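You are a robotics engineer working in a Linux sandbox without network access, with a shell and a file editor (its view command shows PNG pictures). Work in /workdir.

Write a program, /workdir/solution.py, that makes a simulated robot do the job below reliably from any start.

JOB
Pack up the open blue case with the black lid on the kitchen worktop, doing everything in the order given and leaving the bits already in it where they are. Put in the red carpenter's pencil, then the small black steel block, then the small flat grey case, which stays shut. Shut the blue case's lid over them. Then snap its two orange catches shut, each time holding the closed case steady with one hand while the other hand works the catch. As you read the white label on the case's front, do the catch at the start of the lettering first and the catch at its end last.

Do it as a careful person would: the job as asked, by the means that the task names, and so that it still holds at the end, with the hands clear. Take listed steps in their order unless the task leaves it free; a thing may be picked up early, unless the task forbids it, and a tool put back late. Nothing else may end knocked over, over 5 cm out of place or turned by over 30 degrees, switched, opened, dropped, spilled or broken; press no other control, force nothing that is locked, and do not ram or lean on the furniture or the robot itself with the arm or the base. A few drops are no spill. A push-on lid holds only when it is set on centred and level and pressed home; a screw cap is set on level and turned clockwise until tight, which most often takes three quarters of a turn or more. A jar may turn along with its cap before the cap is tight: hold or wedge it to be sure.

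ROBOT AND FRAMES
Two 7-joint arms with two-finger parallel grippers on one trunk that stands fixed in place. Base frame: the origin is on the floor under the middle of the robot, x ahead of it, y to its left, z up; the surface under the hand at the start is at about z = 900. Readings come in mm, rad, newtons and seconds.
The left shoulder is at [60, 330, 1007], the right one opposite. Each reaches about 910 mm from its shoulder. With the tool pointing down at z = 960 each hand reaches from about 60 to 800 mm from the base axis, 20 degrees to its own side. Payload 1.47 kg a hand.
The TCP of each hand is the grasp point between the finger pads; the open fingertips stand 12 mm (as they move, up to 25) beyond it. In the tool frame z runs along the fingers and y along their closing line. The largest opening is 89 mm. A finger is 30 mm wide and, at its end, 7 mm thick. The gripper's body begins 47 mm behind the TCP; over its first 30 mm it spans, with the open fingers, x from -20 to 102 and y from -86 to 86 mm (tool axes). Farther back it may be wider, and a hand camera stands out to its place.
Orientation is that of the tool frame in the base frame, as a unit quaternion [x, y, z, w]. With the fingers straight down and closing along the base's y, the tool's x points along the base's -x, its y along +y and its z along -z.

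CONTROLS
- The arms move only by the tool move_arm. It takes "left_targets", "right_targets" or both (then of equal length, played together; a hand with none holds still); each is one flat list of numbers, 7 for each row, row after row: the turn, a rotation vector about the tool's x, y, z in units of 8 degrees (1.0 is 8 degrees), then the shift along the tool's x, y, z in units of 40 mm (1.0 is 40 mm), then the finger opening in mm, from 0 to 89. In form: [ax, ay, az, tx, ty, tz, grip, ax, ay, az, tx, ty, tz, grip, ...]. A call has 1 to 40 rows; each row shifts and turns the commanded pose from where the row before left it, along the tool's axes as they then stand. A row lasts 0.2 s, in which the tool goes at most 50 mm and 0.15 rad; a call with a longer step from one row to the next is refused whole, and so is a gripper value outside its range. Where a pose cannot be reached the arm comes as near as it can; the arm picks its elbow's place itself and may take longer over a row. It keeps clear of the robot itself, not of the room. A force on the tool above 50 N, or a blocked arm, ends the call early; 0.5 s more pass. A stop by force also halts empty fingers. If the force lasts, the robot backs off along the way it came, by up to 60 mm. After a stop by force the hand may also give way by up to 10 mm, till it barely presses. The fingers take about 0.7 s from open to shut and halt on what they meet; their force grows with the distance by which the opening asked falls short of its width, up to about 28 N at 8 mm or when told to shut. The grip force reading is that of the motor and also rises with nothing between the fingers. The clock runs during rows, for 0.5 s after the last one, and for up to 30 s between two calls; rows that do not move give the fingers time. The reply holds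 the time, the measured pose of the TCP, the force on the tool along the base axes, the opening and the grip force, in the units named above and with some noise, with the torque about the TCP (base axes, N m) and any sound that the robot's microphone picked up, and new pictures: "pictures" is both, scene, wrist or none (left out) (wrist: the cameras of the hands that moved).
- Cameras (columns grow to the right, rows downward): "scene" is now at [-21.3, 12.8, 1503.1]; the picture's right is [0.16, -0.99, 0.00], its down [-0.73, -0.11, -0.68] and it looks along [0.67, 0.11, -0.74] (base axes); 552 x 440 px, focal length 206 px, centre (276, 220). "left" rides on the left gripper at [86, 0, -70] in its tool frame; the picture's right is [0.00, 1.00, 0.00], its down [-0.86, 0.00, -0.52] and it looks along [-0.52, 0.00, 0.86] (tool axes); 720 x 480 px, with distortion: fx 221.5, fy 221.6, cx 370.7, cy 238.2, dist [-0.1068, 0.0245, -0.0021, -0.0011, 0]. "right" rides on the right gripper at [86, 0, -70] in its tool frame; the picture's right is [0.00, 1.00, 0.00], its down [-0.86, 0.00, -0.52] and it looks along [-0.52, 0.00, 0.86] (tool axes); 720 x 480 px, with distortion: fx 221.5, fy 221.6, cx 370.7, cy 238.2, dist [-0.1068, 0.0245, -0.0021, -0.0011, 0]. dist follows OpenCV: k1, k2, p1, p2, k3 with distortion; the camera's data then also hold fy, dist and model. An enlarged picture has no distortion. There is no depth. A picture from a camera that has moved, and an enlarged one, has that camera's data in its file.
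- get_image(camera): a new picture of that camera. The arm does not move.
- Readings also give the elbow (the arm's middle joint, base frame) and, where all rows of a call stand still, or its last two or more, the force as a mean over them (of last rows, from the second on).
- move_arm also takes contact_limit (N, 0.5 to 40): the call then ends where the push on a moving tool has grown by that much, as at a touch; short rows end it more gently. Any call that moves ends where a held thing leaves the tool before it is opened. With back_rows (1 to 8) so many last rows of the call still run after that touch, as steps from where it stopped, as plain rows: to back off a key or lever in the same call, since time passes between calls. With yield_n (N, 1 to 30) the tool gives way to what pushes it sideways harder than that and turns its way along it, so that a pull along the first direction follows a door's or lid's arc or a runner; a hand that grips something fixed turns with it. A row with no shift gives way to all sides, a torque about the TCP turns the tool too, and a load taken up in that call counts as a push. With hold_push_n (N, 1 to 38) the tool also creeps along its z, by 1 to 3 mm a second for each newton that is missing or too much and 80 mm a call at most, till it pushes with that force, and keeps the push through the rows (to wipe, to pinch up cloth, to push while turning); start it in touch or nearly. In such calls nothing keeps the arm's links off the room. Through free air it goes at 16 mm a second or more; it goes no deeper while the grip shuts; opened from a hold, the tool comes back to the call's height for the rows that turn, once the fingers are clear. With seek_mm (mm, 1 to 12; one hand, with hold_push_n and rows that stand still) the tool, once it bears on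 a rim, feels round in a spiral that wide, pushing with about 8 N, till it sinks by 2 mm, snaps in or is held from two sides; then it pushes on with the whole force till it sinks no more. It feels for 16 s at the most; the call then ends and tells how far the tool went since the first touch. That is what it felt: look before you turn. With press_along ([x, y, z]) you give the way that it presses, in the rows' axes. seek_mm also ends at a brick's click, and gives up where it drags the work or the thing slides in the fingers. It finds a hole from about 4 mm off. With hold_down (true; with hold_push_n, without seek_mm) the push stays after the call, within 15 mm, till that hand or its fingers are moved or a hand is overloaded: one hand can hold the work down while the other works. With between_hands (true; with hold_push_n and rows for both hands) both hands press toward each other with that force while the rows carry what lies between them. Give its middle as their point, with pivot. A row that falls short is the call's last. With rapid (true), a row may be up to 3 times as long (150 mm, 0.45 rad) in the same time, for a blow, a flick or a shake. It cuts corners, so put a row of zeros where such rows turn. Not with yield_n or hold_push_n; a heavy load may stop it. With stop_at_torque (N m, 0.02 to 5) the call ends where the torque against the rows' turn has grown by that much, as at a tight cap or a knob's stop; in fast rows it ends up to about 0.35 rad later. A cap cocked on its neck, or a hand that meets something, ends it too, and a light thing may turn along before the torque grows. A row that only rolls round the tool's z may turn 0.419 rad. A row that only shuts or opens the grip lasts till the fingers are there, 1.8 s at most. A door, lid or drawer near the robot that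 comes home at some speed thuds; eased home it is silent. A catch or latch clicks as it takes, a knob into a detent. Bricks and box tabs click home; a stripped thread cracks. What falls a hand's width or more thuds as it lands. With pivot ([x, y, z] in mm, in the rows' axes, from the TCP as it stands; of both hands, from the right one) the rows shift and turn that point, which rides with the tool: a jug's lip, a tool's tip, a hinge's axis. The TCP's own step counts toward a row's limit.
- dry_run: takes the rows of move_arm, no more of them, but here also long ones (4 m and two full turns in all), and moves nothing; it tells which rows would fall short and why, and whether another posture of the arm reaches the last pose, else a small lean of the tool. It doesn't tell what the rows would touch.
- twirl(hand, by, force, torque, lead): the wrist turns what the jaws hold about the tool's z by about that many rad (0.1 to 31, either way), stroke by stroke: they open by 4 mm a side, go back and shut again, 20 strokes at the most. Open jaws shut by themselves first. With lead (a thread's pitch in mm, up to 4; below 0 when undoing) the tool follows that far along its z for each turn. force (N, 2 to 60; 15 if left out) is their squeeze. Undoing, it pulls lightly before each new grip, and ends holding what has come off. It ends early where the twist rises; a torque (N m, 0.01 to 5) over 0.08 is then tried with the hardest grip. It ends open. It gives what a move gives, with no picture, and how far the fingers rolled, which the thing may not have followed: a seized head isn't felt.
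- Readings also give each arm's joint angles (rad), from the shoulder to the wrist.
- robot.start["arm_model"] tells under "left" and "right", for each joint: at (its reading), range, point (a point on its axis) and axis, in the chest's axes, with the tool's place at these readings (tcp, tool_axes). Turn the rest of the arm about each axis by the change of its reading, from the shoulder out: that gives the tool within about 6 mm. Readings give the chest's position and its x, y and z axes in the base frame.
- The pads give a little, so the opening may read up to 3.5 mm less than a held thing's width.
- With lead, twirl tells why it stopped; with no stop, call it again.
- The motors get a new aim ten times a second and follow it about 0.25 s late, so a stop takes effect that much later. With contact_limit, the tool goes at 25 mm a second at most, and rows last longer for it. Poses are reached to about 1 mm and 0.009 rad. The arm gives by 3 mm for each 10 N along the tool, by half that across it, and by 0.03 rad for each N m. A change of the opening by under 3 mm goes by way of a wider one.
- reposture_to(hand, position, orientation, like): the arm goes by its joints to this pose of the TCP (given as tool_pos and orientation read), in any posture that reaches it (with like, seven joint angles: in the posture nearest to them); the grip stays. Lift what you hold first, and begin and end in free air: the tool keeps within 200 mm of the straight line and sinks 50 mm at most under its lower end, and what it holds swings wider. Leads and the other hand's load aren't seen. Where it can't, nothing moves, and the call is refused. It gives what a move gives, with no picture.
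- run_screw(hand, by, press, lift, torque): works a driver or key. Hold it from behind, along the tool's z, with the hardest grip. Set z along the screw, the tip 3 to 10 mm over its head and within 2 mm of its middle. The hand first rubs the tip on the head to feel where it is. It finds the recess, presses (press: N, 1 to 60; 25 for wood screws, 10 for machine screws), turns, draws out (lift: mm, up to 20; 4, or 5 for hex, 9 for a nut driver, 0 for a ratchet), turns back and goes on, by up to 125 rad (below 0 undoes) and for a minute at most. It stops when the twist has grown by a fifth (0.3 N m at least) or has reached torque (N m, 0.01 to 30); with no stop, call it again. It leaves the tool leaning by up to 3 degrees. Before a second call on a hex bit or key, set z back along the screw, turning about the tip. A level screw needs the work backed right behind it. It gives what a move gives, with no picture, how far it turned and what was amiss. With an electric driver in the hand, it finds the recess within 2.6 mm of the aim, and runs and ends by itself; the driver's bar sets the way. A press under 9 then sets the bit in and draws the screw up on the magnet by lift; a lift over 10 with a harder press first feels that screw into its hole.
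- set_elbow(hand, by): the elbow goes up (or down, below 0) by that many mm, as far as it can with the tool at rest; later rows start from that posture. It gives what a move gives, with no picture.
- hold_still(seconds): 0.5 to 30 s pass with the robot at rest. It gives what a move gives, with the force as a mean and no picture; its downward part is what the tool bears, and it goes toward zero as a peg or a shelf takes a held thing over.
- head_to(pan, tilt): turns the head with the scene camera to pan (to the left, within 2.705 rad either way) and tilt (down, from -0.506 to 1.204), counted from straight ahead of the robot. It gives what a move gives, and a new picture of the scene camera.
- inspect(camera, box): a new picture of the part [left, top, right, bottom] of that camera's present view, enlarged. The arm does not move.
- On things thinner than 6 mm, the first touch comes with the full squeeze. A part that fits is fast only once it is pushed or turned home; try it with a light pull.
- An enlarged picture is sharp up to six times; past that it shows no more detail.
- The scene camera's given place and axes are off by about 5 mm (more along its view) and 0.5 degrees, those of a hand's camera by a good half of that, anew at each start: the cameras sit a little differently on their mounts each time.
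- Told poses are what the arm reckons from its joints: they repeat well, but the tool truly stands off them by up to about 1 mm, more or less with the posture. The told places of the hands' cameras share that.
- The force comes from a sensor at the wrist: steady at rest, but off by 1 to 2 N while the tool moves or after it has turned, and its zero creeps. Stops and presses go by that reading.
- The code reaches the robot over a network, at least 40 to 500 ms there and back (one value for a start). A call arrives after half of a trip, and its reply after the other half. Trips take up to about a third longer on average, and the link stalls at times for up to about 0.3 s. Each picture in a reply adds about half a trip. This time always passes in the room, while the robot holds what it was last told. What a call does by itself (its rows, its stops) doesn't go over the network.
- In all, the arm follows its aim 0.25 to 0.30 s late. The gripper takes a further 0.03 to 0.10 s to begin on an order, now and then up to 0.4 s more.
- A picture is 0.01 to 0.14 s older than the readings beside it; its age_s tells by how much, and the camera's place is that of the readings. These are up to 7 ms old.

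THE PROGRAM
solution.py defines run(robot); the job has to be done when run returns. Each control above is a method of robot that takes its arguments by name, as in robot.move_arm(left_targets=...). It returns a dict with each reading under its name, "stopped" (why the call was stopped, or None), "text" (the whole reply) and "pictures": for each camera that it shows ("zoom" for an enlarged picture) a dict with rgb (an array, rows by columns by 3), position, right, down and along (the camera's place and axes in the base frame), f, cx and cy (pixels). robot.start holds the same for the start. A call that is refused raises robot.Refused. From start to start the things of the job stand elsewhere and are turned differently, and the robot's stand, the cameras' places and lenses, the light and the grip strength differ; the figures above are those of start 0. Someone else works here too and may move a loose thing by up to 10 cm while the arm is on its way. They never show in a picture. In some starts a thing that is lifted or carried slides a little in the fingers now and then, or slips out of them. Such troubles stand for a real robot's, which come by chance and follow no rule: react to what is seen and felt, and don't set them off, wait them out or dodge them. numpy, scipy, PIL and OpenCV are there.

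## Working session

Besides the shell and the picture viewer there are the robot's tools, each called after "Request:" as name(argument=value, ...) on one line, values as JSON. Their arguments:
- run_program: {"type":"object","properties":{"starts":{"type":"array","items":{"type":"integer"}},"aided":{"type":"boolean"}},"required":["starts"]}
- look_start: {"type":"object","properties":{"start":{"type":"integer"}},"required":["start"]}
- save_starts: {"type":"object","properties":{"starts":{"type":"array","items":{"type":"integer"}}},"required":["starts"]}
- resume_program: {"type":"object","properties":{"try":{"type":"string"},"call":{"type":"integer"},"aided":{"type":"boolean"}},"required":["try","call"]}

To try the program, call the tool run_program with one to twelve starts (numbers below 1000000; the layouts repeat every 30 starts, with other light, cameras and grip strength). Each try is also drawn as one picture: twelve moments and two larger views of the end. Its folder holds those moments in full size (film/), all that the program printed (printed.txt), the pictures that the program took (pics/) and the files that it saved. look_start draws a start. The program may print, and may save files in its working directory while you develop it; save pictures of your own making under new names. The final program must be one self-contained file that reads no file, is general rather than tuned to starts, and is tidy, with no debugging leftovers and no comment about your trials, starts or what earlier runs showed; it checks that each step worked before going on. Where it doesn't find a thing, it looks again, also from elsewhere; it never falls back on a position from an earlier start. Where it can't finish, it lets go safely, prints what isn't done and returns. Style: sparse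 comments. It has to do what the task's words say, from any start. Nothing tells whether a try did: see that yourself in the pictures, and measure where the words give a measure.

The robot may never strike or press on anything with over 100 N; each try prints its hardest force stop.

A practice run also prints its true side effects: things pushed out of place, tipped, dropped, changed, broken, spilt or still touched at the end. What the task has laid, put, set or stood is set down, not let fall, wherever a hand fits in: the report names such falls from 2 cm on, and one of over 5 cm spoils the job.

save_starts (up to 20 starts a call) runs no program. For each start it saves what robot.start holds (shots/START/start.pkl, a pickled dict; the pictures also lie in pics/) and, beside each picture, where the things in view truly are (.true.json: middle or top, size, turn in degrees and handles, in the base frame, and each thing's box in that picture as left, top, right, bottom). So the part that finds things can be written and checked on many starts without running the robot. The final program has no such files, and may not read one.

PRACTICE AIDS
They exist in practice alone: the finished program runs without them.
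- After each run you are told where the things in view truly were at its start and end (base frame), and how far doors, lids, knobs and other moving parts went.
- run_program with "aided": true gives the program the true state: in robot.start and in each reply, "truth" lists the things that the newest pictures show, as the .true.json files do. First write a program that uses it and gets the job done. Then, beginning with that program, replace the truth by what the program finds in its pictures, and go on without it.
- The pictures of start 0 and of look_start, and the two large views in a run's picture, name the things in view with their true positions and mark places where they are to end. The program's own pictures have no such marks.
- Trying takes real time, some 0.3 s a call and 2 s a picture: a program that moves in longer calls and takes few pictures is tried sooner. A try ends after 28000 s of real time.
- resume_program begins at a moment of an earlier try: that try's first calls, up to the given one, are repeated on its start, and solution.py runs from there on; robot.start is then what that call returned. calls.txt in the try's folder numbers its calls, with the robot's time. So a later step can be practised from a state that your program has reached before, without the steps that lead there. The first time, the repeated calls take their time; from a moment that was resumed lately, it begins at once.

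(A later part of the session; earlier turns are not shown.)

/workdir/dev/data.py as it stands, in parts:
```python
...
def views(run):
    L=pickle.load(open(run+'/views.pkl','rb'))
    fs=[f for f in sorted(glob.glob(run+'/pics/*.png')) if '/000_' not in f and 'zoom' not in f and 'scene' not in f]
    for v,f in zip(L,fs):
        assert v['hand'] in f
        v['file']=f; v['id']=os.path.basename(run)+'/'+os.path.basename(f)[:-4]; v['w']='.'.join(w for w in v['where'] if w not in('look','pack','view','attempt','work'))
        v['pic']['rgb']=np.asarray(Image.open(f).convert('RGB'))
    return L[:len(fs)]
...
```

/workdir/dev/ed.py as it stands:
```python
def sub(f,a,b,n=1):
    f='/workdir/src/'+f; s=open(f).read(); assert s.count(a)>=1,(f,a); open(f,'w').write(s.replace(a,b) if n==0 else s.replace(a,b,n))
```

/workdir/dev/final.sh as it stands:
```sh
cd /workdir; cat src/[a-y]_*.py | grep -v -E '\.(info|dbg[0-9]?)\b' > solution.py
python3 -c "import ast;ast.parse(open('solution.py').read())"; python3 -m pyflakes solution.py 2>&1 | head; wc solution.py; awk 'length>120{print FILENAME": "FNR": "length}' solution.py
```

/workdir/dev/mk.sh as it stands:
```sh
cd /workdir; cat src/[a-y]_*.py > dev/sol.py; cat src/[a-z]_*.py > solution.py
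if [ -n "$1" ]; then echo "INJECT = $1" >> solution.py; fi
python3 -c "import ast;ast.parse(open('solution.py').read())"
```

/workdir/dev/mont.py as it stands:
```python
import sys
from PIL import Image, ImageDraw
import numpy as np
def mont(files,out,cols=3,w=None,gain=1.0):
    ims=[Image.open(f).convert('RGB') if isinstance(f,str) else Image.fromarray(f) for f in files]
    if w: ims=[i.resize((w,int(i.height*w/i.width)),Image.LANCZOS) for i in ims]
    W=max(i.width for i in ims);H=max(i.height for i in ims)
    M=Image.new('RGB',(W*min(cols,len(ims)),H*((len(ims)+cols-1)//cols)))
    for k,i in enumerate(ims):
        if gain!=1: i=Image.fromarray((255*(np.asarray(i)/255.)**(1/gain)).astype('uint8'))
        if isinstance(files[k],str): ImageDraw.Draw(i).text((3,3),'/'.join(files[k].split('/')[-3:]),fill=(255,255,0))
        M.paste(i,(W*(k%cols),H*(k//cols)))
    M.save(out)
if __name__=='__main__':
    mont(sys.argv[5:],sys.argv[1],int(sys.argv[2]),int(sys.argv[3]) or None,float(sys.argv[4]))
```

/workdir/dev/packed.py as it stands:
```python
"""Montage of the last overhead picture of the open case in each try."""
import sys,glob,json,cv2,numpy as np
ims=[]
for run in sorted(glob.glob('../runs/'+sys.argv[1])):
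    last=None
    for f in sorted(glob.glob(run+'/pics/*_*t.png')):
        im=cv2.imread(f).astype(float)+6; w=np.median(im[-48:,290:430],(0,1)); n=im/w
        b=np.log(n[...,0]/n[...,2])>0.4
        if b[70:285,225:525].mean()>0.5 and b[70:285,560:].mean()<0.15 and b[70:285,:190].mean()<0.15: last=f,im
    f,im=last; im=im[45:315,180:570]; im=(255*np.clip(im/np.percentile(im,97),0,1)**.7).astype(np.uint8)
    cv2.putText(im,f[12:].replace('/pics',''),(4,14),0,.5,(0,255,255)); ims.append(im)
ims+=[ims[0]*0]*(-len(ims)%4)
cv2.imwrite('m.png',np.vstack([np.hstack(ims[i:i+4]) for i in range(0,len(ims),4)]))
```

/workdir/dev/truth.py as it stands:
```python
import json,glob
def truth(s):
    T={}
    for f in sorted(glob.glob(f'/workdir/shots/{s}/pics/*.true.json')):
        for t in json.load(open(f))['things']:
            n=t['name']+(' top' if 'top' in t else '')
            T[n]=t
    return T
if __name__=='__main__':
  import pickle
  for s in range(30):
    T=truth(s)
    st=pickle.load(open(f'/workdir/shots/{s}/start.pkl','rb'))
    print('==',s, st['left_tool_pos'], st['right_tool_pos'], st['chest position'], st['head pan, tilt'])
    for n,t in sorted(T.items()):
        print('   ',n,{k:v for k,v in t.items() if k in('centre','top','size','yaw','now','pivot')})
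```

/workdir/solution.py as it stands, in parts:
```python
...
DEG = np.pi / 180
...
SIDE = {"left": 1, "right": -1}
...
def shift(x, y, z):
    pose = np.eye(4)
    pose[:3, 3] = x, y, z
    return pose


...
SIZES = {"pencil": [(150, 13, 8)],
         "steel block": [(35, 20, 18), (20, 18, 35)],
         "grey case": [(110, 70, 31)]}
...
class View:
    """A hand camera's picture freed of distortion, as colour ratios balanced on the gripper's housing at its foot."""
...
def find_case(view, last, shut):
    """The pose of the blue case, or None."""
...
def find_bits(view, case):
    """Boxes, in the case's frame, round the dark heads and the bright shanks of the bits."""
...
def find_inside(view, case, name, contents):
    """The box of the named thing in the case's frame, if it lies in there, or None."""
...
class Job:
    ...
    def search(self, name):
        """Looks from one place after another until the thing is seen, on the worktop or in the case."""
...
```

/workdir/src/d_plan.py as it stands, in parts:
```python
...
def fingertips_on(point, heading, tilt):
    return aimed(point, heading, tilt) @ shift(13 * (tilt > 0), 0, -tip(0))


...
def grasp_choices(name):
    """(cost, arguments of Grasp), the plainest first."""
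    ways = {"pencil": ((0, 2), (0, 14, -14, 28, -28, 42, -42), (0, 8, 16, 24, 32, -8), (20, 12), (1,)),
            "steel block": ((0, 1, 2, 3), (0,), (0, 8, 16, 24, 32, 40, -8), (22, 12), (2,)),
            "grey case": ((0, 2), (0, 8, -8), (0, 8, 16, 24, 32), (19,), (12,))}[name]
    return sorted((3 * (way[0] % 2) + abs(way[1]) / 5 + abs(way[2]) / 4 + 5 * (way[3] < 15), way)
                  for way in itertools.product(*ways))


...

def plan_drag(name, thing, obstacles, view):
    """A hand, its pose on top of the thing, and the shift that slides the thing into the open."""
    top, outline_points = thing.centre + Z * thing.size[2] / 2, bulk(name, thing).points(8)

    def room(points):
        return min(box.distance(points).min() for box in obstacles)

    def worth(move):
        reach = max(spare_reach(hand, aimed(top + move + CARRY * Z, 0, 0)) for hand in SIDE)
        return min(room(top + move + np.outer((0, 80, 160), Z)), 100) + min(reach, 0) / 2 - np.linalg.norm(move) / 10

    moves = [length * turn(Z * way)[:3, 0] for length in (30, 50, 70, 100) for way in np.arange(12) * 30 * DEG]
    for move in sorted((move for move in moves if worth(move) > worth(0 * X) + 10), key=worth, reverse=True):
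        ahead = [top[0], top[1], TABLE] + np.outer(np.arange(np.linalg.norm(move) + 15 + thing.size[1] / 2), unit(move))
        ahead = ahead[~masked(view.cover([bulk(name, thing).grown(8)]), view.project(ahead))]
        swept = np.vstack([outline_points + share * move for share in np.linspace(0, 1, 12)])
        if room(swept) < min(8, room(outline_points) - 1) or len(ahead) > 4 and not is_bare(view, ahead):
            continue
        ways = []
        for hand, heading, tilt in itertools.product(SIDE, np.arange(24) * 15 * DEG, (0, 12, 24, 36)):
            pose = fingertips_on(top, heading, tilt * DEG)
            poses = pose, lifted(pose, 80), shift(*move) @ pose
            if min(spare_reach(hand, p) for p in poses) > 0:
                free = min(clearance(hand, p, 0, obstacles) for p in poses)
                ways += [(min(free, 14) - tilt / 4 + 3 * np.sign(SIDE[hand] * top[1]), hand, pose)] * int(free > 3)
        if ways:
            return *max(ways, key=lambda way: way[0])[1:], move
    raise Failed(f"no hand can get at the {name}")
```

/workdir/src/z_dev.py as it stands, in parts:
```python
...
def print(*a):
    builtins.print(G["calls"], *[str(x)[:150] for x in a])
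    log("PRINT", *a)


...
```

```bash
cd /workdir/dev; export OMP_NUM_THREADS=1; PYTHONPATH=. python3 - <<'E'
from ed import sub
sub('d_plan.py','''"steel block": ((0, 1, 2, 3), (0,), (0, 8''','''"steel block": ((0, 1, 2, 3), (0, 11, -11), (0, 8''')
sub('d_plan.py','''    return sorted((3 * (way[0] % 2) + abs(way[1]) / 5 + abs(way[2]) / 4 + 5 * (way[3] < 15), way)''','''    length = SIZES[name][0][0]
    return sorted((3 * (way[0] % 2) + 30 * abs(way[1]) / length + abs(way[2]) / 4 + 5 * (way[3] < 15), way)''')
sub('d_plan.py','''        for hand, heading, tilt in itertools.product(SIDE, np.arange(24) * 15 * DEG, (0, 12, 24, 36)):
            pose = fingertips_on(top, heading, tilt * DEG)
''','''        for hand, heading, (tilt, aside) in itertools.product(SIDE, np.arange(24) * 15 * DEG, PRESSES):
            pose = fingertips_on(top, heading, tilt * DEG) @ shift(aside, 0, 0)
''')
sub('d_plan.py','''                ways += [(min(free, 14) - tilt / 4 + 3 * np.sign(SIDE[hand] * top[1]), hand, pose)] * int(free > 3)
''','''                ease = min(free, 14) - tilt / 4 - 0.9 * abs(aside) + 3 * np.sign(SIDE[hand] * top[1])
                ways += [(ease, hand, pose)] * int(free > 3)
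''')
sub('d_plan.py','''def plan_drag(''','''PRESSES = (0, 0), (0, 12), (0, -12), (12, 0), (24, 0), (36, 0)


def plan_drag(''')
E
cd ..; sh dev/mk.sh; cp dev/good_020.py solution.py; cd dev; python3 cover.py 'steel block' 80
```

```text
11 none [  85. -170.    9.] 5 gap 3.6 grey [4]
2 none [-127. -100.   18.] 86 gap 7.4 grey [114]
23 none [ 118. -168.   18.] 39 gap 9.8 grey [96]
12 none [  16. -165.    9.] -2 gap 0.1 grey [0]
9 none [-130. -109.   18.] 90 gap 11.3 grey [132]
{'grasp': 61, 'drag': 14, 'none': 5} 130
```

```bash
cd /workdir/dev; export OMP_NUM_THREADS=1; timeout 270 python3 cover.py 'grey case' 40; timeout 280 python3 cover.py pencil 40; cd ..; sh dev/mk.sh '{"steel block": [(0.1,0.75)]}'
```

```text
{'grasp': 19, 'drag': 21, 'none': 0} 19
2 none [-125.   59.    4.] 92 gap 4.7 grey [176, 192]
14 none [128. 167.   4.] -5 gap 12.4 grey [389, 442]
28 none [ 96. 171.   4.] -5 gap 13.4 grey [528, 484]
0 none [-134.  107.    4.] 94 gap 10.9 grey [395, 218]
10 none [ 49. 172.   4.] -2 gap 12.7 grey [523, 385]
{'grasp': 30, 'drag': 5, 'none': 5} 83
```

Request:
run_program(starts=[305,312,316,317], aided=true)

```text
start 305: the program ran to its end; ended at 247 s after 120 calls; force stops 0; side effects: none; picture: runs/023_start305/film.png
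truly, at the start (base frame, mm): carpenter pencil middle [403.0, 272.0, 904.0], turned 164.0 degrees; boring bit case top [472.0, 0.0, 905.0], turned -90.0 degrees; steel spacer middle [444.0, -371.0, 909.0], turned -19.0 degrees; driver bit case middle [482.0, -270.0, 911.0], turned -90.0 degrees; boring bit case lid middle [594.0, 0.0, 1085.0], turned to 95.0 degrees (shut 0.0, open 105.0); boring bit case middle [472.0, 0.0, 935.0], turned -90.0 degrees; left case catch middle [340.0, 96.0, 966.0], turned to 45.0 degrees (shut 0.0, open 80.0); right case catch middle [340.0, -96.0, 966.0], turned to 45.0 degrees (shut 0.0, open 80.0); boring bit middle [417.0, 59.0, 916.0], turned -86.0 degrees; boring bit middle [416.0, -61.0, 916.0], turned -92.0 degrees; driver bit case catch middle [445.0, -270.0, 928.0], turned to -0.0 degrees (shut 0.0, open 80.0); boring bit middle [472.0, 59.0, 916.0], turned -88.0 degrees
truly, at the end (base frame, mm): boring bit case lid middle [472.0, 0.0, 977.0], turned to -0.0 degrees (shut 0.0, open 105.0); boring bit case middle [473.0, 0.0, 935.0], turned -90.0 degrees; left case catch middle [359.0, 96.0, 973.0], turned to -0.0 degrees (shut 0.0, open 80.0); right case catch middle [359.0, -96.0, 973.0], turned to 0.1 degrees (shut 0.0, open 80.0); screw clamp middle [649.0, 288.0, 1471.0], turned -90.0 degrees; clamp pad middle [678.0, 288.0, 1455.0], slid to 0.1 (shut -12.0, open 8.0); clamp arm middle [641.0, 288.0, 1499.0], slid to 0.0 (shut -31.0, open 55.0)
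truly, parts that move: boring bit case lid turns from 0 (shut) to 105 (open) degrees: 95 at the start, -0 to 95.1 on the way, -0 at the end; left case catch turns from 0 (shut) to 80 (open) degrees: 45 at the start, 0 to 45.2 on the way, -0 at the end; right case catch turns from 0 (shut) to 80 (open) degrees: 45 at the start, 0.1 to 45.2 on the way, 0.1 at the end; driver bit case catch turns from 0 (shut) to 80 (open) degrees: -0 at the start, -0 to -0 on the way, -0 at the end; driver bit case lid turns from 0 (shut) to 105 (open) degrees: -0 at the start, -0 to -0 on the way, -0 at the end; clamp pad slides from -12 (shut) to 8 (open) mm: 0.1 at the start, 0.1 to 0.1 on the way, 0.1 at the end; clamp arm slides from -31 (shut) to 55 (open) mm: 0 at the start, 0 to 0 on the way, 0 at the end
38 the right hand was stopped: INJECTED
119 The case is packed and latched.

start 312: the program ran to its end; ended at 268 s after 121 calls; force stops 0; side effects: none; picture: runs/023_start312/film.png
truly, at the start (base frame, mm): carpenter pencil middle [536.0, 337.0, 904.0], turned 148.0 degrees; boring bit case top [498.0, 50.0, 905.0], turned -90.0 degrees; steel spacer middle [472.0, -287.0, 909.0], turned -121.0 degrees; driver bit case middle [481.0, -179.0, 911.0], turned 61.0 degrees; boring bit case lid middle [620.0, 50.0, 1085.0], turned to 95.0 degrees (shut 0.0, open 105.0); boring bit case middle [498.0, 50.0, 935.0], turned -90.0 degrees; left case catch middle [366.0, 146.0, 966.0], turned to 45.0 degrees (shut 0.0, open 80.0); right case catch middle [366.0, -46.0, 966.0], turned to 45.0 degrees (shut 0.0, open 80.0); boring bit middle [442.0, -11.0, 916.0], turned -92.0 degrees; driver bit case lid middle [481.0, -179.0, 929.0], turned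 to -0.0 degrees (shut 0.0, open 105.0); boring bit middle [443.0, 109.0, 916.0], turned -86.0 degrees
truly, at the end (base frame, mm): boring bit case lid middle [498.0, 50.0, 977.0], turned to -0.0 degrees (shut 0.0, open 105.0); boring bit case middle [499.0, 50.0, 935.0], turned -90.0 degrees; left case catch middle [385.0, 146.0, 973.0], turned to -0.0 degrees (shut 0.0, open 80.0); right case catch middle [385.0, -46.0, 973.0], turned to 0.1 degrees (shut 0.0, open 80.0); screw clamp middle [699.0, 338.0, 1471.0], turned -90.0 degrees
truly, parts that move: boring bit case lid turns from 0 (shut) to 105 (open) degrees: 95 at the start, -0 to 95.1 on the way, -0 at the end; left case catch turns from 0 (shut) to 80 (open) degrees: 45 at the start, 0 to 45.2 on the way, -0 at the end; right case catch turns from 0 (shut) to 80 (open) degrees: 45 at the start, 0.1 to 45.2 on the way, 0.1 at the end; driver bit case lid turns from 0 (shut) to 105 (open) degrees: -0 at the start, -0 to -0 on the way, -0 at the end; driver bit case catch turns from 0 (shut) to 80 (open) degrees: -0 at the start, -0 to -0 on the way, -0 at the end
38 the right hand was stopped: INJECTED
120 The case is packed and latched.

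start 316: the program ran to its end; ended at 405 s after 163 calls; force stops 0; side effects: none; picture: runs/023_start316/film.png
truly, at the start (base frame, mm): carpenter pencil middle [654.0, 289.0, 904.0], turned 7.0 degrees; boring bit case top [656.0, 100.0, 905.0], turned -90.0 degrees; steel spacer middle [503.0, -83.0, 909.0], turned -28.0 degrees; driver bit case middle [652.0, -231.0, 911.0], turned 111.0 degrees; boring bit case lid middle [778.0, 100.0, 1085.0], turned to 95.0 degrees (shut 0.0, open 105.0); boring bit case middle [656.0, 100.0, 935.0], turned -90.0 degrees; left case catch middle [524.0, 196.0, 966.0], turned to 45.0 degrees (shut 0.0, open 80.0); right case catch middle [524.0, 4.0, 966.0], turned to 45.0 degrees (shut 0.0, open 80.0); work glove middle [643.0, -149.0, 1463.0]; screw clamp middle [599.0, 388.0, 1471.0], turned -90.0 degrees
truly, at the end (base frame, mm): boring bit case lid middle [656.0, 100.0, 977.0], turned to -0.0 degrees (shut 0.0, open 105.0); boring bit case middle [657.0, 100.0, 935.0], turned -90.0 degrees; left case catch middle [543.0, 196.0, 973.0], turned to -0.0 degrees (shut 0.0, open 80.0); right case catch middle [543.0, 4.0, 973.0], turned to 0.0 degrees (shut 0.0, open 80.0); screw clamp middle [599.0, 388.0, 1471.0], turned -90.0 degrees; clamp pad middle [629.0, 388.0, 1455.0], slid to 0.1 (shut -12.0, open 8.0); clamp arm middle [591.0, 388.0, 1499.0], slid to 0.0 (shut -31.0, open 55.0)
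truly, parts that move: boring bit case lid turns from 0 (shut) to 105 (open) degrees: 95 at the start, -0 to 95.1 on the way, -0 at the end; left case catch turns from 0 (shut) to 80 (open) degrees: 45 at the start, 0 to 45.2 on the way, -0 at the end; right case catch turns from 0 (shut) to 80 (open) degrees: 45 at the start, 0 to 45.3 on the way, 0 at the end; driver bit case lid turns from 0 (shut) to 105 (open) degrees: -0 at the start, -0 to -0 on the way, -0 at the end; driver bit case catch turns from 0 (shut) to 80 (open) degrees: -0 at the start, -0 to -0 on the way, -0 at the end; dishwasher start button slides from 0 (shut) to 4 (open) mm: -0 at the start, -0 to -0 on the way, -0 at the end; clamp pad slides from -12 (shut) to 8 (open) mm: 0.1 at the start, 0.1 to 0.1 on the way, 0.1 at the end; clamp arm slides from -31 (shut) to 55 (open) mm: 0 at the start, 0 to 0 on the way, 0 at the end
55 the right hand was stopped: INJECTED
162 The case is packed and latched.

start 317: the program ran to its end; ended at 275 s after 129 calls; force stops 0; side effects: none; picture: runs/023_start317/film.png
truly, at the start (base frame, mm): carpenter pencil middle [640.0, 231.0, 904.0], turned -41.0 degrees; boring bit case top [509.0, 0.0, 905.0], turned -90.0 degrees; steel spacer middle [379.0, -449.0, 909.0], turned -156.0 degrees; driver bit case middle [472.0, -300.0, 911.0], turned 95.0 degrees; boring bit case lid middle [631.0, 0.0, 1085.0], turned to 95.0 degrees (shut 0.0, open 105.0); boring bit case middle [509.0, 0.0, 935.0], turned -90.0 degrees; left case catch middle [377.0, 96.0, 966.0], turned to 45.0 degrees (shut 0.0, open 80.0); right case catch middle [377.0, -96.0, 966.0], turned to 45.0 degrees (shut 0.0, open 80.0); screw clamp middle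 [649.0, 288.0, 1471.0], turned -90.0 degrees; boring bit middle [454.0, 59.0, 916.0], turned -86.0 degrees
truly, at the end (base frame, mm): boring bit case lid middle [509.0, 0.0, 977.0], turned to -0.0 degrees (shut 0.0, open 105.0); boring bit case middle [510.0, 0.0, 935.0], turned -90.0 degrees; left case catch middle [396.0, 96.0, 973.0], turned to -0.0 degrees (shut 0.0, open 80.0); right case catch middle [396.0, -96.0, 973.0], turned to -0.0 degrees (shut 0.0, open 80.0); screw clamp middle [649.0, 288.0, 1471.0], turned -90.0 degrees
truly, parts that move: boring bit case lid turns from 0 (shut) to 105 (open) degrees: 95 at the start, -0 to 95.2 on the way, -0 at the end; left case catch turns from 0 (shut) to 80 (open) degrees: 45 at the start, 0 to 45.2 on the way, -0 at the end; right case catch turns from 0 (shut) to 80 (open) degrees: 45 at the start, -0 to 45.3 on the way, -0 at the end; driver bit case lid turns from 0 (shut) to 105 (open) degrees: -0 at the start, -0 to -0 on the way, -0 at the end; driver bit case catch turns from 0 (shut) to 80 (open) degrees: -0 at the start, -0 to -0 on the way, -0 at the end
45 the right hand was stopped: INJECTED
128 The case is packed and latched.
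```

```bash
cd /workdir; cp dev/good_020.py solution.py; for r in runs/023_*; do echo $r; grep -E ' (plan steel|drag|inside)' $r/log.txt | cut -c1-160; done; cd dev; python3 packed.py '02[23]_*'
```

```text
runs/023_start305
28 inside pencil 1.1 [-30.   -6.5   9. ]
28 plan steel block [ 443.9 -367.4  909. ] 177 right (1, 0, 0, 22, 2) 27.8 7.6 3.0
32 plan steel block [ 443.4 -372.4  909. ] 164 right (1, 0, 0, 22, 2) 31.4 7.6 3.0
46 inside steel block 1.3 [ 38.5 -31.   14. ]
62 inside grey case 1.22 [-25.8 -42.1  32.5]
runs/023_start312
28 inside pencil 1.11 [-32.5 -10.5   9. ]
28 plan steel block [ 474.4 -294.1  909. ] -117 right (0, 0, 0, 22, 2) 30.3 1.7 4.5
32 plan steel block [ 472.3 -288.5  909. ] 61 right (0, 0, 0, 22, 2) 25.6 1.7 4.5
47 inside steel block 1.27 [  24.4 -119.6   14. ]
63 inside grey case 1.09 [-34.  -35.5  32.5]
runs/023_start316
11 inside pencil 0 None
16 drag left [645.1 287.4 932.2] [   0.   -0. -100.] [ 0. 70.  0.]
45 inside pencil 1.04 [-30.   -2.5   9. ]
45 plan steel block [503.6 -81.  909. ] 151 right (3, 0, 0, 22, 2) 12.3 3.8 3.3
49 plan steel block [503.6 -83.7 909. ] 153 right (3, 0, 0, 22, 2) 9.0 3.8 6.4
64 inside steel block 0 None
64 inside steel block 0 None
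67 plan steel block [ 544.2 -270.3  909. ] 108 right (3, 0, 0, 22, 2) 36.6 3.8 3.3
71 plan steel block [ 545.5 -277.6  909. ] 120 right (3, 0, 0, 22, 2) 36.6 3.8 3.3
86 inside steel block 1.07 [ -32.  -118.5   14. ]
104 inside grey case 0.57 [-66.5 -31.   42.5]
runs/023_start317
29 inside pencil 1.07 [-29.5  -6.    9. ]
32 inside steel block 0 None
32 inside steel block 0 None
35 plan steel block [ 381.2 -442.4  909. ] 28 right (0, 0, 0, 22, 2) 64.4 2.8 2.4
39 plan steel block [ 377.8 -448.   909. ] 24 right (0, 0, 0, 22, 2) 70.3 2.8 2.4
53 inside steel block 0.57 [-1.5  2.5 22.5]
70 inside grey case 0.26 None
```

View /workdir/dev/m.png

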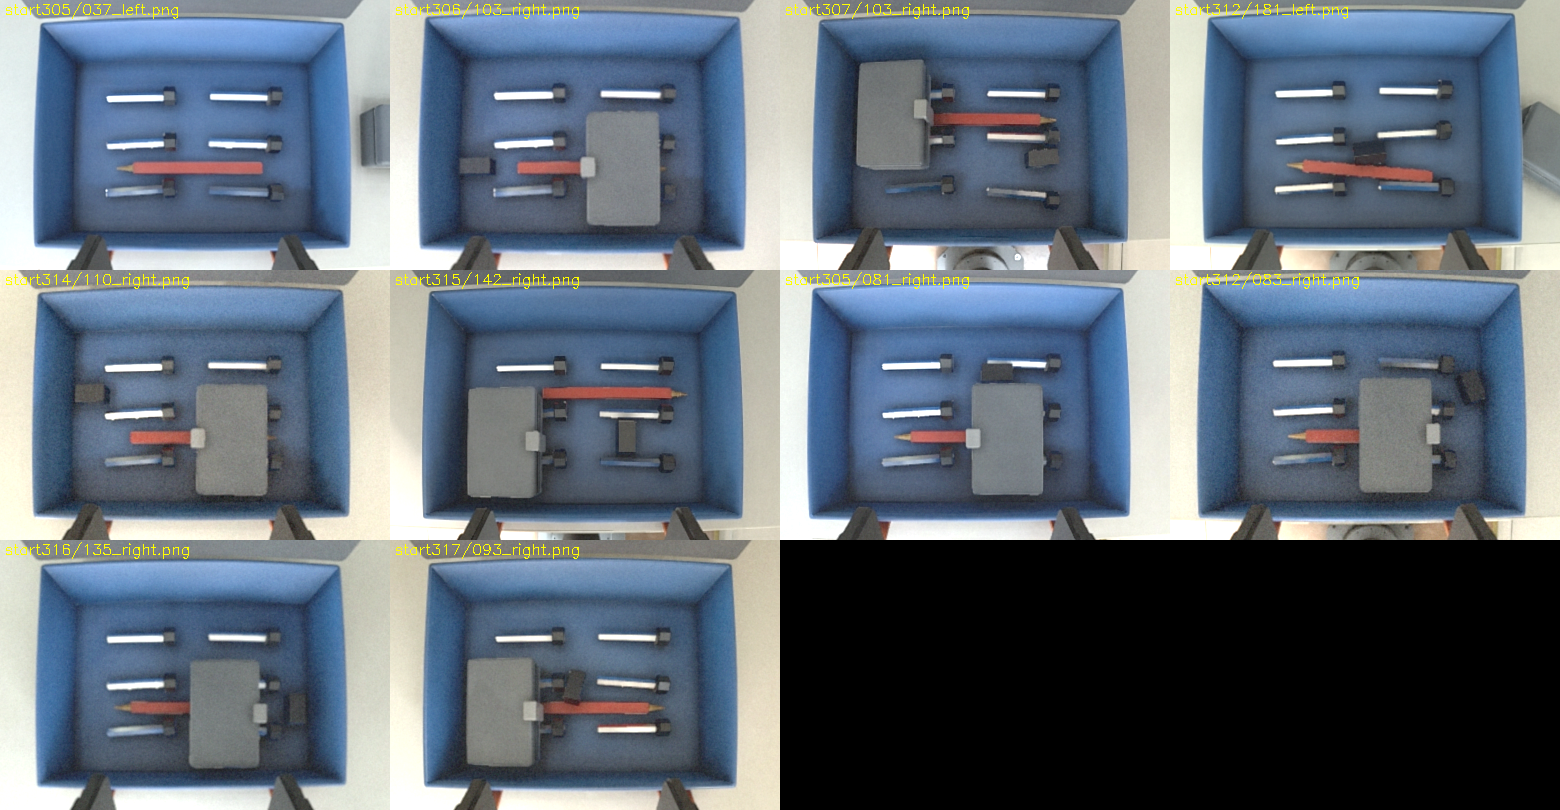

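```bash
cd /workdir; sh dev/mk.sh; sed -n 44,48p runs/022_start305/calls.txt | cut -c1-150
```

```text
44 101.5 s get_image
45 105.2 s move_arm
46 105.3 s get_image
47 113.0 s get_image
48 121.1 s get_image
```

Request:
resume_program(try="022_start305", call=46, aided=true)

```text
start 305: the program crashed; ended at 382 s after 129 calls; force stops 0; side effects: none; picture: runs/024_start305/film.png
truly, at the start (base frame, mm): carpenter pencil middle [403.0, 272.0, 904.0], turned 164.0 degrees; boring bit case top [472.0, 0.0, 905.0], turned -90.0 degrees; steel spacer middle [444.0, -371.0, 909.0], turned -19.0 degrees; driver bit case middle [482.0, -270.0, 911.0], turned -90.0 degrees; boring bit case lid middle [594.0, 0.0, 1085.0], turned to 95.0 degrees (shut 0.0, open 105.0); boring bit case middle [472.0, 0.0, 935.0], turned -90.0 degrees; left case catch middle [340.0, 96.0, 966.0], turned to 45.0 degrees (shut 0.0, open 80.0); right case catch middle [340.0, -96.0, 966.0], turned to 45.0 degrees (shut 0.0, open 80.0); boring bit middle [417.0, 59.0, 916.0], turned -86.0 degrees; boring bit middle [416.0, -61.0, 916.0], turned -92.0 degrees; driver bit case catch middle [445.0, -270.0, 928.0], turned to -0.0 degrees (shut 0.0, open 80.0); boring bit middle [472.0, 59.0, 916.0], turned -88.0 degrees
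truly, at the end (base frame, mm): boring bit case lid middle [472.0, 0.0, 977.0], turned to -0.0 degrees (shut 0.0, open 105.0); boring bit case middle [473.0, 0.0, 935.0], turned -90.0 degrees; left case catch middle [359.0, 96.0, 973.0], turned to 0.0 degrees (shut 0.0, open 80.0); right case catch middle [359.0, -96.0, 973.0], turned to 0.1 degrees (shut 0.0, open 80.0); screw clamp middle [649.0, 288.0, 1471.0], turned -90.0 degrees; clamp pad middle [678.0, 288.0, 1455.0], slid to 0.1 (shut -12.0, open 8.0); clamp arm middle [641.0, 288.0, 1499.0], slid to 0.0 (shut -31.0, open 55.0)
truly, parts that move: boring bit case lid turns from 0 (shut) to 105 (open) degrees: 95 at the start, -0 to 95.1 on the way, -0 at the end; left case catch turns from 0 (shut) to 80 (open) degrees: 45 at the start, 0 to 45.2 on the way, 0 at the end; right case catch turns from 0 (shut) to 80 (open) degrees: 45 at the start, 0.1 to 45.2 on the way, 0.1 at the end; driver bit case catch turns from 0 (shut) to 80 (open) degrees: -0 at the start, -0 to -0 on the way, -0 at the end; driver bit case lid turns from 0 (shut) to 105 (open) degrees: -0 at the start, -0 to -0 on the way, -0 at the end; clamp pad slides from -12 (shut) to 8 (open) mm: 0.1 at the start, 0.1 to 0.1 on the way, 0.1 at the end; clamp arm slides from -31 (shut) to 55 (open) mm: 0 at the start, 0 to 0 on the way, 0 at the end
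129 The case is packed and latched.
Traceback (most recent call last):
  File "solution.py", line 1433, in run
    c = robot.start["pictures"]["scene"]
        ~~~~~~~~~~~~~~~~~~~~~~~^^^^^^^^^
KeyError: 'scene'
```

```bash
cd /workdir; grep -E ' (plan |drag|inside|bits)|take|put' runs/024_start305/log.txt | cut -d'|' -f1 | cut -c1-170; sh dev/final.sh; python3 - <<'E'
import ast,re,collections
src=open('solution.py').read(); t=ast.parse(src)
words=collections.Counter(re.findall(r'[A-Za-z_]\w*',src))
names=set()
for n in ast.walk(t):
    if isinstance(n,(ast.FunctionDef,ast.ClassDef)): names.add(n.name)
    elif isinstance(n,ast.alias): names.add(n.asname or n.name)
    elif isinstance(n,ast.Name) and isinstance(n.ctx,ast.Store): names.add(n.id)
    elif isinstance(n,ast.Attribute) and isinstance(n.ctx,ast.Store): names.add(n.attr)
print('once:',[n for n in names if words[n]<2])
for f in ast.walk(t):
    if isinstance(f,ast.FunctionDef):
        st={n.id for n in ast.walk(f) if isinstance(n,ast.Name) and isinstance(n.ctx,ast.Store)}|{a.arg for a in f.args.args}
        ld={n.id for n in ast.walk(f) if isinstance(n,ast.Name) and isinstance(n.ctx,ast.Load)}
        if st-ld-{'_'}: print(f.name,st-ld-{'_'})
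print([l for l in src.splitlines() if re.search(r'truth|open\(|pickle|imwrite|INJECT|print\(',l)])
E
cd dev; export OMP_NUM_THREADS=1; timeout 500 python3 sim.py | cut -c1-215
```

```text
9 bits (52, -95, 90) (51, 23, 90) (-3, -94, 90) (-1, 23, 93) (-57, -94, 90) (-54, 25, 93)
12 inside pencil 1.06 [-29.7  -6.    9. ]
13 inside steel block 0 None
13 bits (52, -96, 90) (50, 23, 90) (-3, -94, 90) (-1, 23, 93) (-57, -95, 90) (-54, 25, 93)
13 inside steel block 0 None
25 plan steel block [ 486.6 -162.7  909. ] 172 None
27 drag right [ 488.4 -175.9  942.2] [  -0.    0. -100.] [ 86.6 -50.    0. ]
37 plan steel block [ 573.5 -213.5  909. ] 175 right (1, 0, 0, 22, 2) 10.5 7.6 3.0
40 plan steel block [ 572.4 -213.6  909. ] 175 right (1, 0, 0, 22, 2) 9.8 7.6 3.5
41 move take right 209.8 14 [572.1, -215.0, 931.5] F [0.0, -0.2, 0.1] gap 56.8  
42 move take right 211.0 3 [572.8, -212.8, 926.8] F [0.0, -0.1, 0.0] gap 56.8  
43 move take right 212.4 2 [572.8, -212.8, 926.9] F [-0.1, -0.1, -0.1] gap 34.8  
44 move take right 214.4 7 [571.0, -213.5, 1030.3] F [0.0, -0.3, -0.4] gap 34.8  
45 move put.arrive.travel right 223.5 40 [459.7, 90.2, 1029.7] F [0.1, -0.2, -0.7] gap 34.8  
46 move put.arrive.travel right 225.1 5 [467.1, 117.1, 1029.3] F [0.2, -0.4, -0.4] gap 34.8  
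47 look put.arrive right case True m1.00 s0.53 lid 95 [ 1.7 -1.5 -0.3] 0.1s
48 move put.arrive.travel right 226.1 1 [465.4, 117.0, 1031.4] F [-0.1, 0.0, -0.8] gap 34.8  
49 move put.lower right 230.5 19 [467.5, 116.3, 939.8] F [0.0, 0.1, -0.3] gap 34.8  
50 move put.lower right 232.3 11 [467.4, 116.7, 932.6] F [0.0, 0.1, 0.6] gap 34.8 STOP stopped in row 6 (right hand): the force on the tool changed by as much as was aske
51 move put right 233.3 2 [467.3, 116.7, 932.6] F [0.0, 0.2, 0.1] gap 40.8  
56 inside steel block 1.83 [ -4.  117.5  14. ]
56 plan grey case [ 481.9 -270.7  915.5] 90 right (0, 0, 0, 19, 12) 29.6 3.6 0.0
58 plan grey case [ 478.2 -273.9  915.5] 90 right (0, 0, 0, 19, 12) 32.0 3.6 0.0
60 move take right 252.8 13 [477.8, -274.5, 934.9] F [-0.1, -0.1, -0.2] gap 88.8  
61 move take right 254.0 3 [478.0, -274.0, 929.0] F [0.1, 0.0, 0.2] gap 88.8  
62 move take right 255.4 2 [478.1, -274.0, 929.2] F [0.4, -0.2, 0.1] gap 75.6  
63 move take right 257.4 7 [477.8, -273.9, 1034.7] F [0.0, 0.0, -2.2] gap 75.6  
64 move put.arrive.travel right 261.3 16 [435.2, -39.0, 1033.2] F [0.1, -0.3, -2.2] gap 75.6  
65 look put.arrive right case True m1.00 s0.47 lid 95 [ 0.2 -0.5 -0.4] 0.1s
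66 move put.lower right 265.3 16 [433.5, -37.7, 954.2] F [-0.2, 0.0, -1.9] gap 75.6  
67 move put.lower right 267.4 11 [433.6, -37.8, 944.1] F [-0.1, 0.2, -1.9] gap 75.6 STOP stopped in row 8 (right hand): the force on the tool changed by as much as was as
68 move put right 268.6 2 [433.6, -37.8, 944.1] F [-0.1, 0.1, 0.0] gap 88.8  
72 inside grey case 1.08 [-34.3 -42.1  32.5]
python3.13: No module named pyflakes
 1278  7245 58086 solution.py
once: ['run']
['def is_open(view, case):', '    fit.match *= abs(height - TABLE) < 20 and is_open(view, flat(*fit.x)) != shut', '                print(trouble)', '    print("Not done: " + ", ".join(step[0] for step in steps) if steps else "The case is packed and latched.")']
0 pen l (0, 0, 0, 20, 1) 71.5 4.4 0.0; ste r (1, 0, 0, 22, 2) 57.3 5.4 3.0; gre r (0, 0, 0, 19, 12) 28.2 3.7 0.0;  clr 26 approach.travel reach -5 survey.park.travel hands 62 snap.go_by_case 7s
1 pen l (0, 0, 0, 20, 1) 37.1 4.4 0.0; ste r (1, 0, 0, 22, 2) 59.8 6.9 3.0; gre r (0, 0, 0, 19, 12) 46.0 3.7 0.0;  clr 27 shut_lid.lower_lid.travel reach -1 survey.park.travel hands 62 survey.park.travel 7s
2 pen l (0, -28, 0, 20, 1) 13.5 4.6 5.6; ste r (0, 0, 0, 22, 2) 38.4 3.0 1.9; gre r (0, 0, 16, 19, 12) 16.0 0.3 4.0;  clr 6 clear_hands.park.travel reach -4 survey.park.travel hands 64 snap.go_by_case 7s
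3 pen l (0, 0, 0, 20, 1) 56.0 4.4 0.0; ste r (3, 0, 0, 22, 2) 70.0 5.1 3.0; gre r (0, 0, 8, 19, 12) 29.5 2.3 2.0;  clr 4 clear_hands.park.travel reach -2 survey.park.travel hands 66 snap.go_by_case 9s
4 pen l (0, 0, 0, 20, 1) 37.1 4.4 0.0; ste r (1, 0, 0, 22, 2) 24.7 7.0 3.0; gre r (0, 0, 0, 19, 12) 35.3 3.7 0.0;  clr 27 put.put.arrive.travel reach -7 survey.park.travel hands 63 snap.go_by_case 6s
5 pen l (2, 0, 0, 20, 1) 48.7 4.4 0.0; ste r (1, 0, 0, 22, 2) 28.6 7.0 3.0; gre r (0, 0, 0, 19, 12) 52.9 3.7 0.0;  clr 25 approach.travel reach -2 survey.park.travel hands 87 snap.go_by_case 6s
6 pen l (0, 0, 0, 20, 1) 65.5 4.4 0.0; ste r (1, 0, 0, 22, 2) 9.8 6.5 3.7; gre r (0, 0, 0, 19, 12) 34.0 3.7 0.0;  clr 31 approach.travel reach -5 survey.park.travel hands 64 snap.go_by_case 7s
7 pen l (0, 0, 0, 20, 1) 37.1 4.4 0.0; ste r (1, 0, 0, 22, 2) 18.6 6.9 3.0; gre r (0, 0, 0, 19, 12) 44.2 3.7 0.0;  clr 33 approach.travel reach -1 survey.park.travel hands 75 snap.go_by_case 5s
8 pen l (0, 0, 0, 20, 1) 37.1 4.4 0.0; ste r (1, 0, 16, 22, 2) 12.3 6.5 7.0; gre r (0, 0, 0, 19, 12) 34.6 3.7 0.0;  clr 14 approach.travel reach -7 survey.park.travel hands 68 snap.go_by_case 5s
9 pen l (0, 0, 32, 20, 1) 79.8 2.8 10.4; ste r (3, 0, 0, 22, 2) 41.7 5.6 3.0; gre r (0, 0, 8, 19, 12) 21.1 2.3 2.0;  clr 7 clear_hands.park.travel reach -2 survey.park.travel hands 57 snap.go_by_case 10s
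10 pen l (2, 0, 32, 20, 1) 71.0 2.8 10.4; ste r (3, 0, 0, 22, 2) 64.2 5.4 3.0; gre r (0, 0, 0, 19, 12) 34.0 3.7 0.0;  clr 5 snap.park.travel reach -6 survey.park.travel hands 54 snap.go_by_case 7s
11 pen l (0, 0, 0, 20, 1) 58.6 4.4 0.0; ste r (3, 0, 0, 12, 2) 8.2 6.9 13.4; gre r (0, 0, 0, 19, 12) 34.0 3.7 0.0;  clr 11 clear_hands.park.travel reach -3 survey.park.travel hands 68 snap.go_by_case 7s
12 pen l (2, 0, 0, 20, 1) 37.1 4.4 0.0; ste r (0, 0, 24, 22, 2) 16.8 2.8 8.5; gre r (0, 0, 0, 19, 12) 21.2 0.3 0.0;  clr 28 approach.travel reach -3 survey.park.travel hands 67 survey.park.travel 6s
13 pen l (0, 0, 0, 20, 1) 37.1 4.4 0.0; ste r (3, 0, 0, 22, 2) 36.6 6.5 3.0; gre r (0, 0, 0, 19, 12) 89.7 3.7 0.0;  clr 34 put.put.arrive.travel reach 0 survey.park.travel hands 70 survey.park.travel 7s
14 pen l (2, 0, 0, 20, 1) 25.5 4.4 0.0; ste r (1, 0, 0, 22, 2) 11.4 5.2 3.0; gre r (0, 0, 0, 19, 12) 34.0 3.7 0.0;  clr 26 approach.travel reach -1 survey.park.travel hands 79 snap.go_by_case 8s
15 route3 3s; pen l (0, -14, 32, 20, 1) 11.3 2.7 13.3; ste r (1, 0, 0, 22, 2) 12.9 6.5 3.0; gre r (0, 0, 0, 19, 12) 50.9 3.7 0.0;  clr 11 put.put.arrive.travel reach -10 shut_lid.lower_lid.go_by_case hands 71 survey
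16 DRAG pencil left [ 0. 70.  0.]; pen l (0, 0, 0, 20, 1) 36.3 4.4 0.0; ste r (1, 0, 0, 22, 2) 10.4 5.1 3.0; gre r (0, 0, 16, 19, 12) 16.7 2.3 4.0;  clr 5 clear_hands.park.travel reach -5 survey.park.travel hands 58
17 pen l (0, 0, 0, 20, 1) 23.4 4.4 0.0; ste r (1, 0, 0, 22, 2) 67.0 6.5 3.0; gre r (0, 0, 0, 19, 12) 53.7 3.7 0.0;  clr 23 approach.travel reach -3 survey.park.travel hands 72 survey.park.travel 6s
18 pen l (2, 0, 0, 20, 1) 37.1 4.4 0.0; ste r (3, 0, 0, 22, 2) 74.8 7.0 3.0; gre r (0, 0, 0, 19, 12) 34.0 3.7 0.0;  clr 28 put.put.arrive.travel reach -5 survey.park.travel hands 67 snap.go_by_case 5s
19 pen l (0, 0, 0, 20, 1) 37.1 4.4 0.0; ste r (1, 0, 0, 22, 2) 36.6 5.4 3.0; gre r (0, 0, 0, 19, 12) 21.2 3.7 0.0;  clr 4 clear_hands.park.travel reach -1 survey.park.travel hands 68 snap.go_by_case 5s
20 pen l (0, 0, 0, 20, 1) 25.5 4.4 0.0; ste r (1, 0, 0, 22, 2) 45.9 7.0 3.0; gre r (0, 0, 0, 19, 12) 50.0 3.7 0.0;  clr 28 put.put.arrive.travel reach -1 survey.park.travel hands 77 snap.go_by_case 5s
21 pen l (0, 0, 0, 20, 1) 49.7 4.4 0.0; ste r (3, 0, 0, 22, 2) 31.3 5.4 3.0; gre r (0, 0, 0, 19, 12) 45.6 3.7 0.0;  clr 28 approach.travel reach -8 survey.park.travel hands 64 snap.go_by_case 5s
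22 pen l (0, 0, 0, 20, 1) 36.6 4.4 0.0; ste r (1, 0, 8, 22, 2) 51.4 3.0 7.0; gre r (0, 0, 24, 19, 12) 30.5 3.4 6.0;  clr 5 clear_hands.park.travel reach -8 survey.park.travel hands 51 snap.go_by_case 7s
23 pen l (0, 0, 0, 20, 1) 68.5 4.4 0.0; ste r (0, 0, 24, 22, 2) 18.8 2.8 8.5; gre r (0, 0, 0, 19, 12) 74.2 0.3 0.0;  clr 18 put.put.arrive.travel reach -7 survey.park.travel hands 68 snap.go_by_case 5s
24 pen l (0, 0, 0, 20, 1) 112.3 4.4 0.0; ste r (3, 0, 0, 22, 2) 42.7 5.1 3.0; gre r (0, 0, 8, 19, 12) 22.2 2.3 2.0;  clr 5 clear_hands.park.travel reach -3 survey.park.travel hands 60 snap.go_by_case 7s
25 pen l (2, 0, 0, 20, 1) 55.5 4.4 0.0; ste r (1, 0, 0, 22, 2) 24.3 6.5 3.0; gre r (0, 0, 0, 19, 12) 40.9 3.7 0.0;  clr 29 approach.travel reach -2 survey.park.travel hands 66 survey.park.travel 5s
26 pen l (2, 0, 0, 20, 1) 37.1 4.4 0.0; ste r (3, 0, 0, 22, 2) 13.9 6.9 3.0; gre r (0, 0, 0, 19, 12) 23.6 3.7 0.0;  clr 18 clear_hands.park.travel reach -2 survey.park.travel hands 77 snap.go_by_case 6s
27 pen l (0, 0, 0, 20, 1) 93.2 4.4 0.0; ste r (1, 0, 0, 22, 2) 88.5 7.0 3.0; gre r (0, 0, 0, 19, 12) 43.0 3.7 0.0;  clr 26 approach.travel reach -1 shut_lid.lower_lid.go_by_case hands 68 snap.go_by_case 8s
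28 DRAG pencil left [-87.  50.   0.]; pen l (2, 0, 32, 20, 1) 46.4 2.8 10.4; ste r (1, 0, 0, 22, 2) 9.5 6.5 4.4; gre r (0, 0, 0, 19, 12) 34.0 3.7 0.0;  clr 5 snap.park.travel reach -6 survey.park.travel hands 52 sna
29 pen l (0, -14, 0, 20, 1) 11.9 4.5 2.8; route2 6s; ste r (1, 0, 0, 22, 2) 36.6 6.9 3.0; gre r (0, 0, 0, 19, 12) 34.0 3.7 0.0;  clr 5 clear_hands.park.travel reach 0 survey.park.travel hands 67 snap.go_by_case 13s
```

```bash
cd /workdir/dev; export OMP_NUM_THREADS=1; cat > h8.py <<'E'
from data import *
R=[]
for run in sorted(glob.glob('../runs/0[12]*')):
  if not os.path.exists(run+'/views.pkl') or '010_' in run: continue
  for v in views(run):
    sur='survey.look_down' in v['w']
    if sur or 'seen_inside' in v['w'] and len(v['packed'])==0:
        T=v['tool']; w=View(v['pic'],T[:3,:3]@np.median(v['offsets'] or [np.zeros(3)],0))
        C=find_case(w,v['case'],False) if sur else v['case']
        if C is None: continue
        if sur: b0=find_bits(w,C)
        find_inside(w,C,'steel block',b0); R.append((round(find_inside.info,2),v['id']))
print(len(R),sorted(R)[-8:])
E
timeout 560 python3 h8.py; cd ..; sh dev/mk.sh; cat >> solution.py <<'E'
_choices = grasp_choices
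def grasp_choices(name):
    return [c for c in _choices(name) if name != "steel block" or c[1][1]]
E
```

```text
Traceback (most recent call last):
  File "/workdir/dev/h8.py", line 5, in <module>
    for v in views(run):
             ~~~~~^^^^^
  File "/workdir/dev/data.py", line 10, in views
    assert v['hand'] in f
           ^^^^^^^^^^^^^^
AssertionError
```

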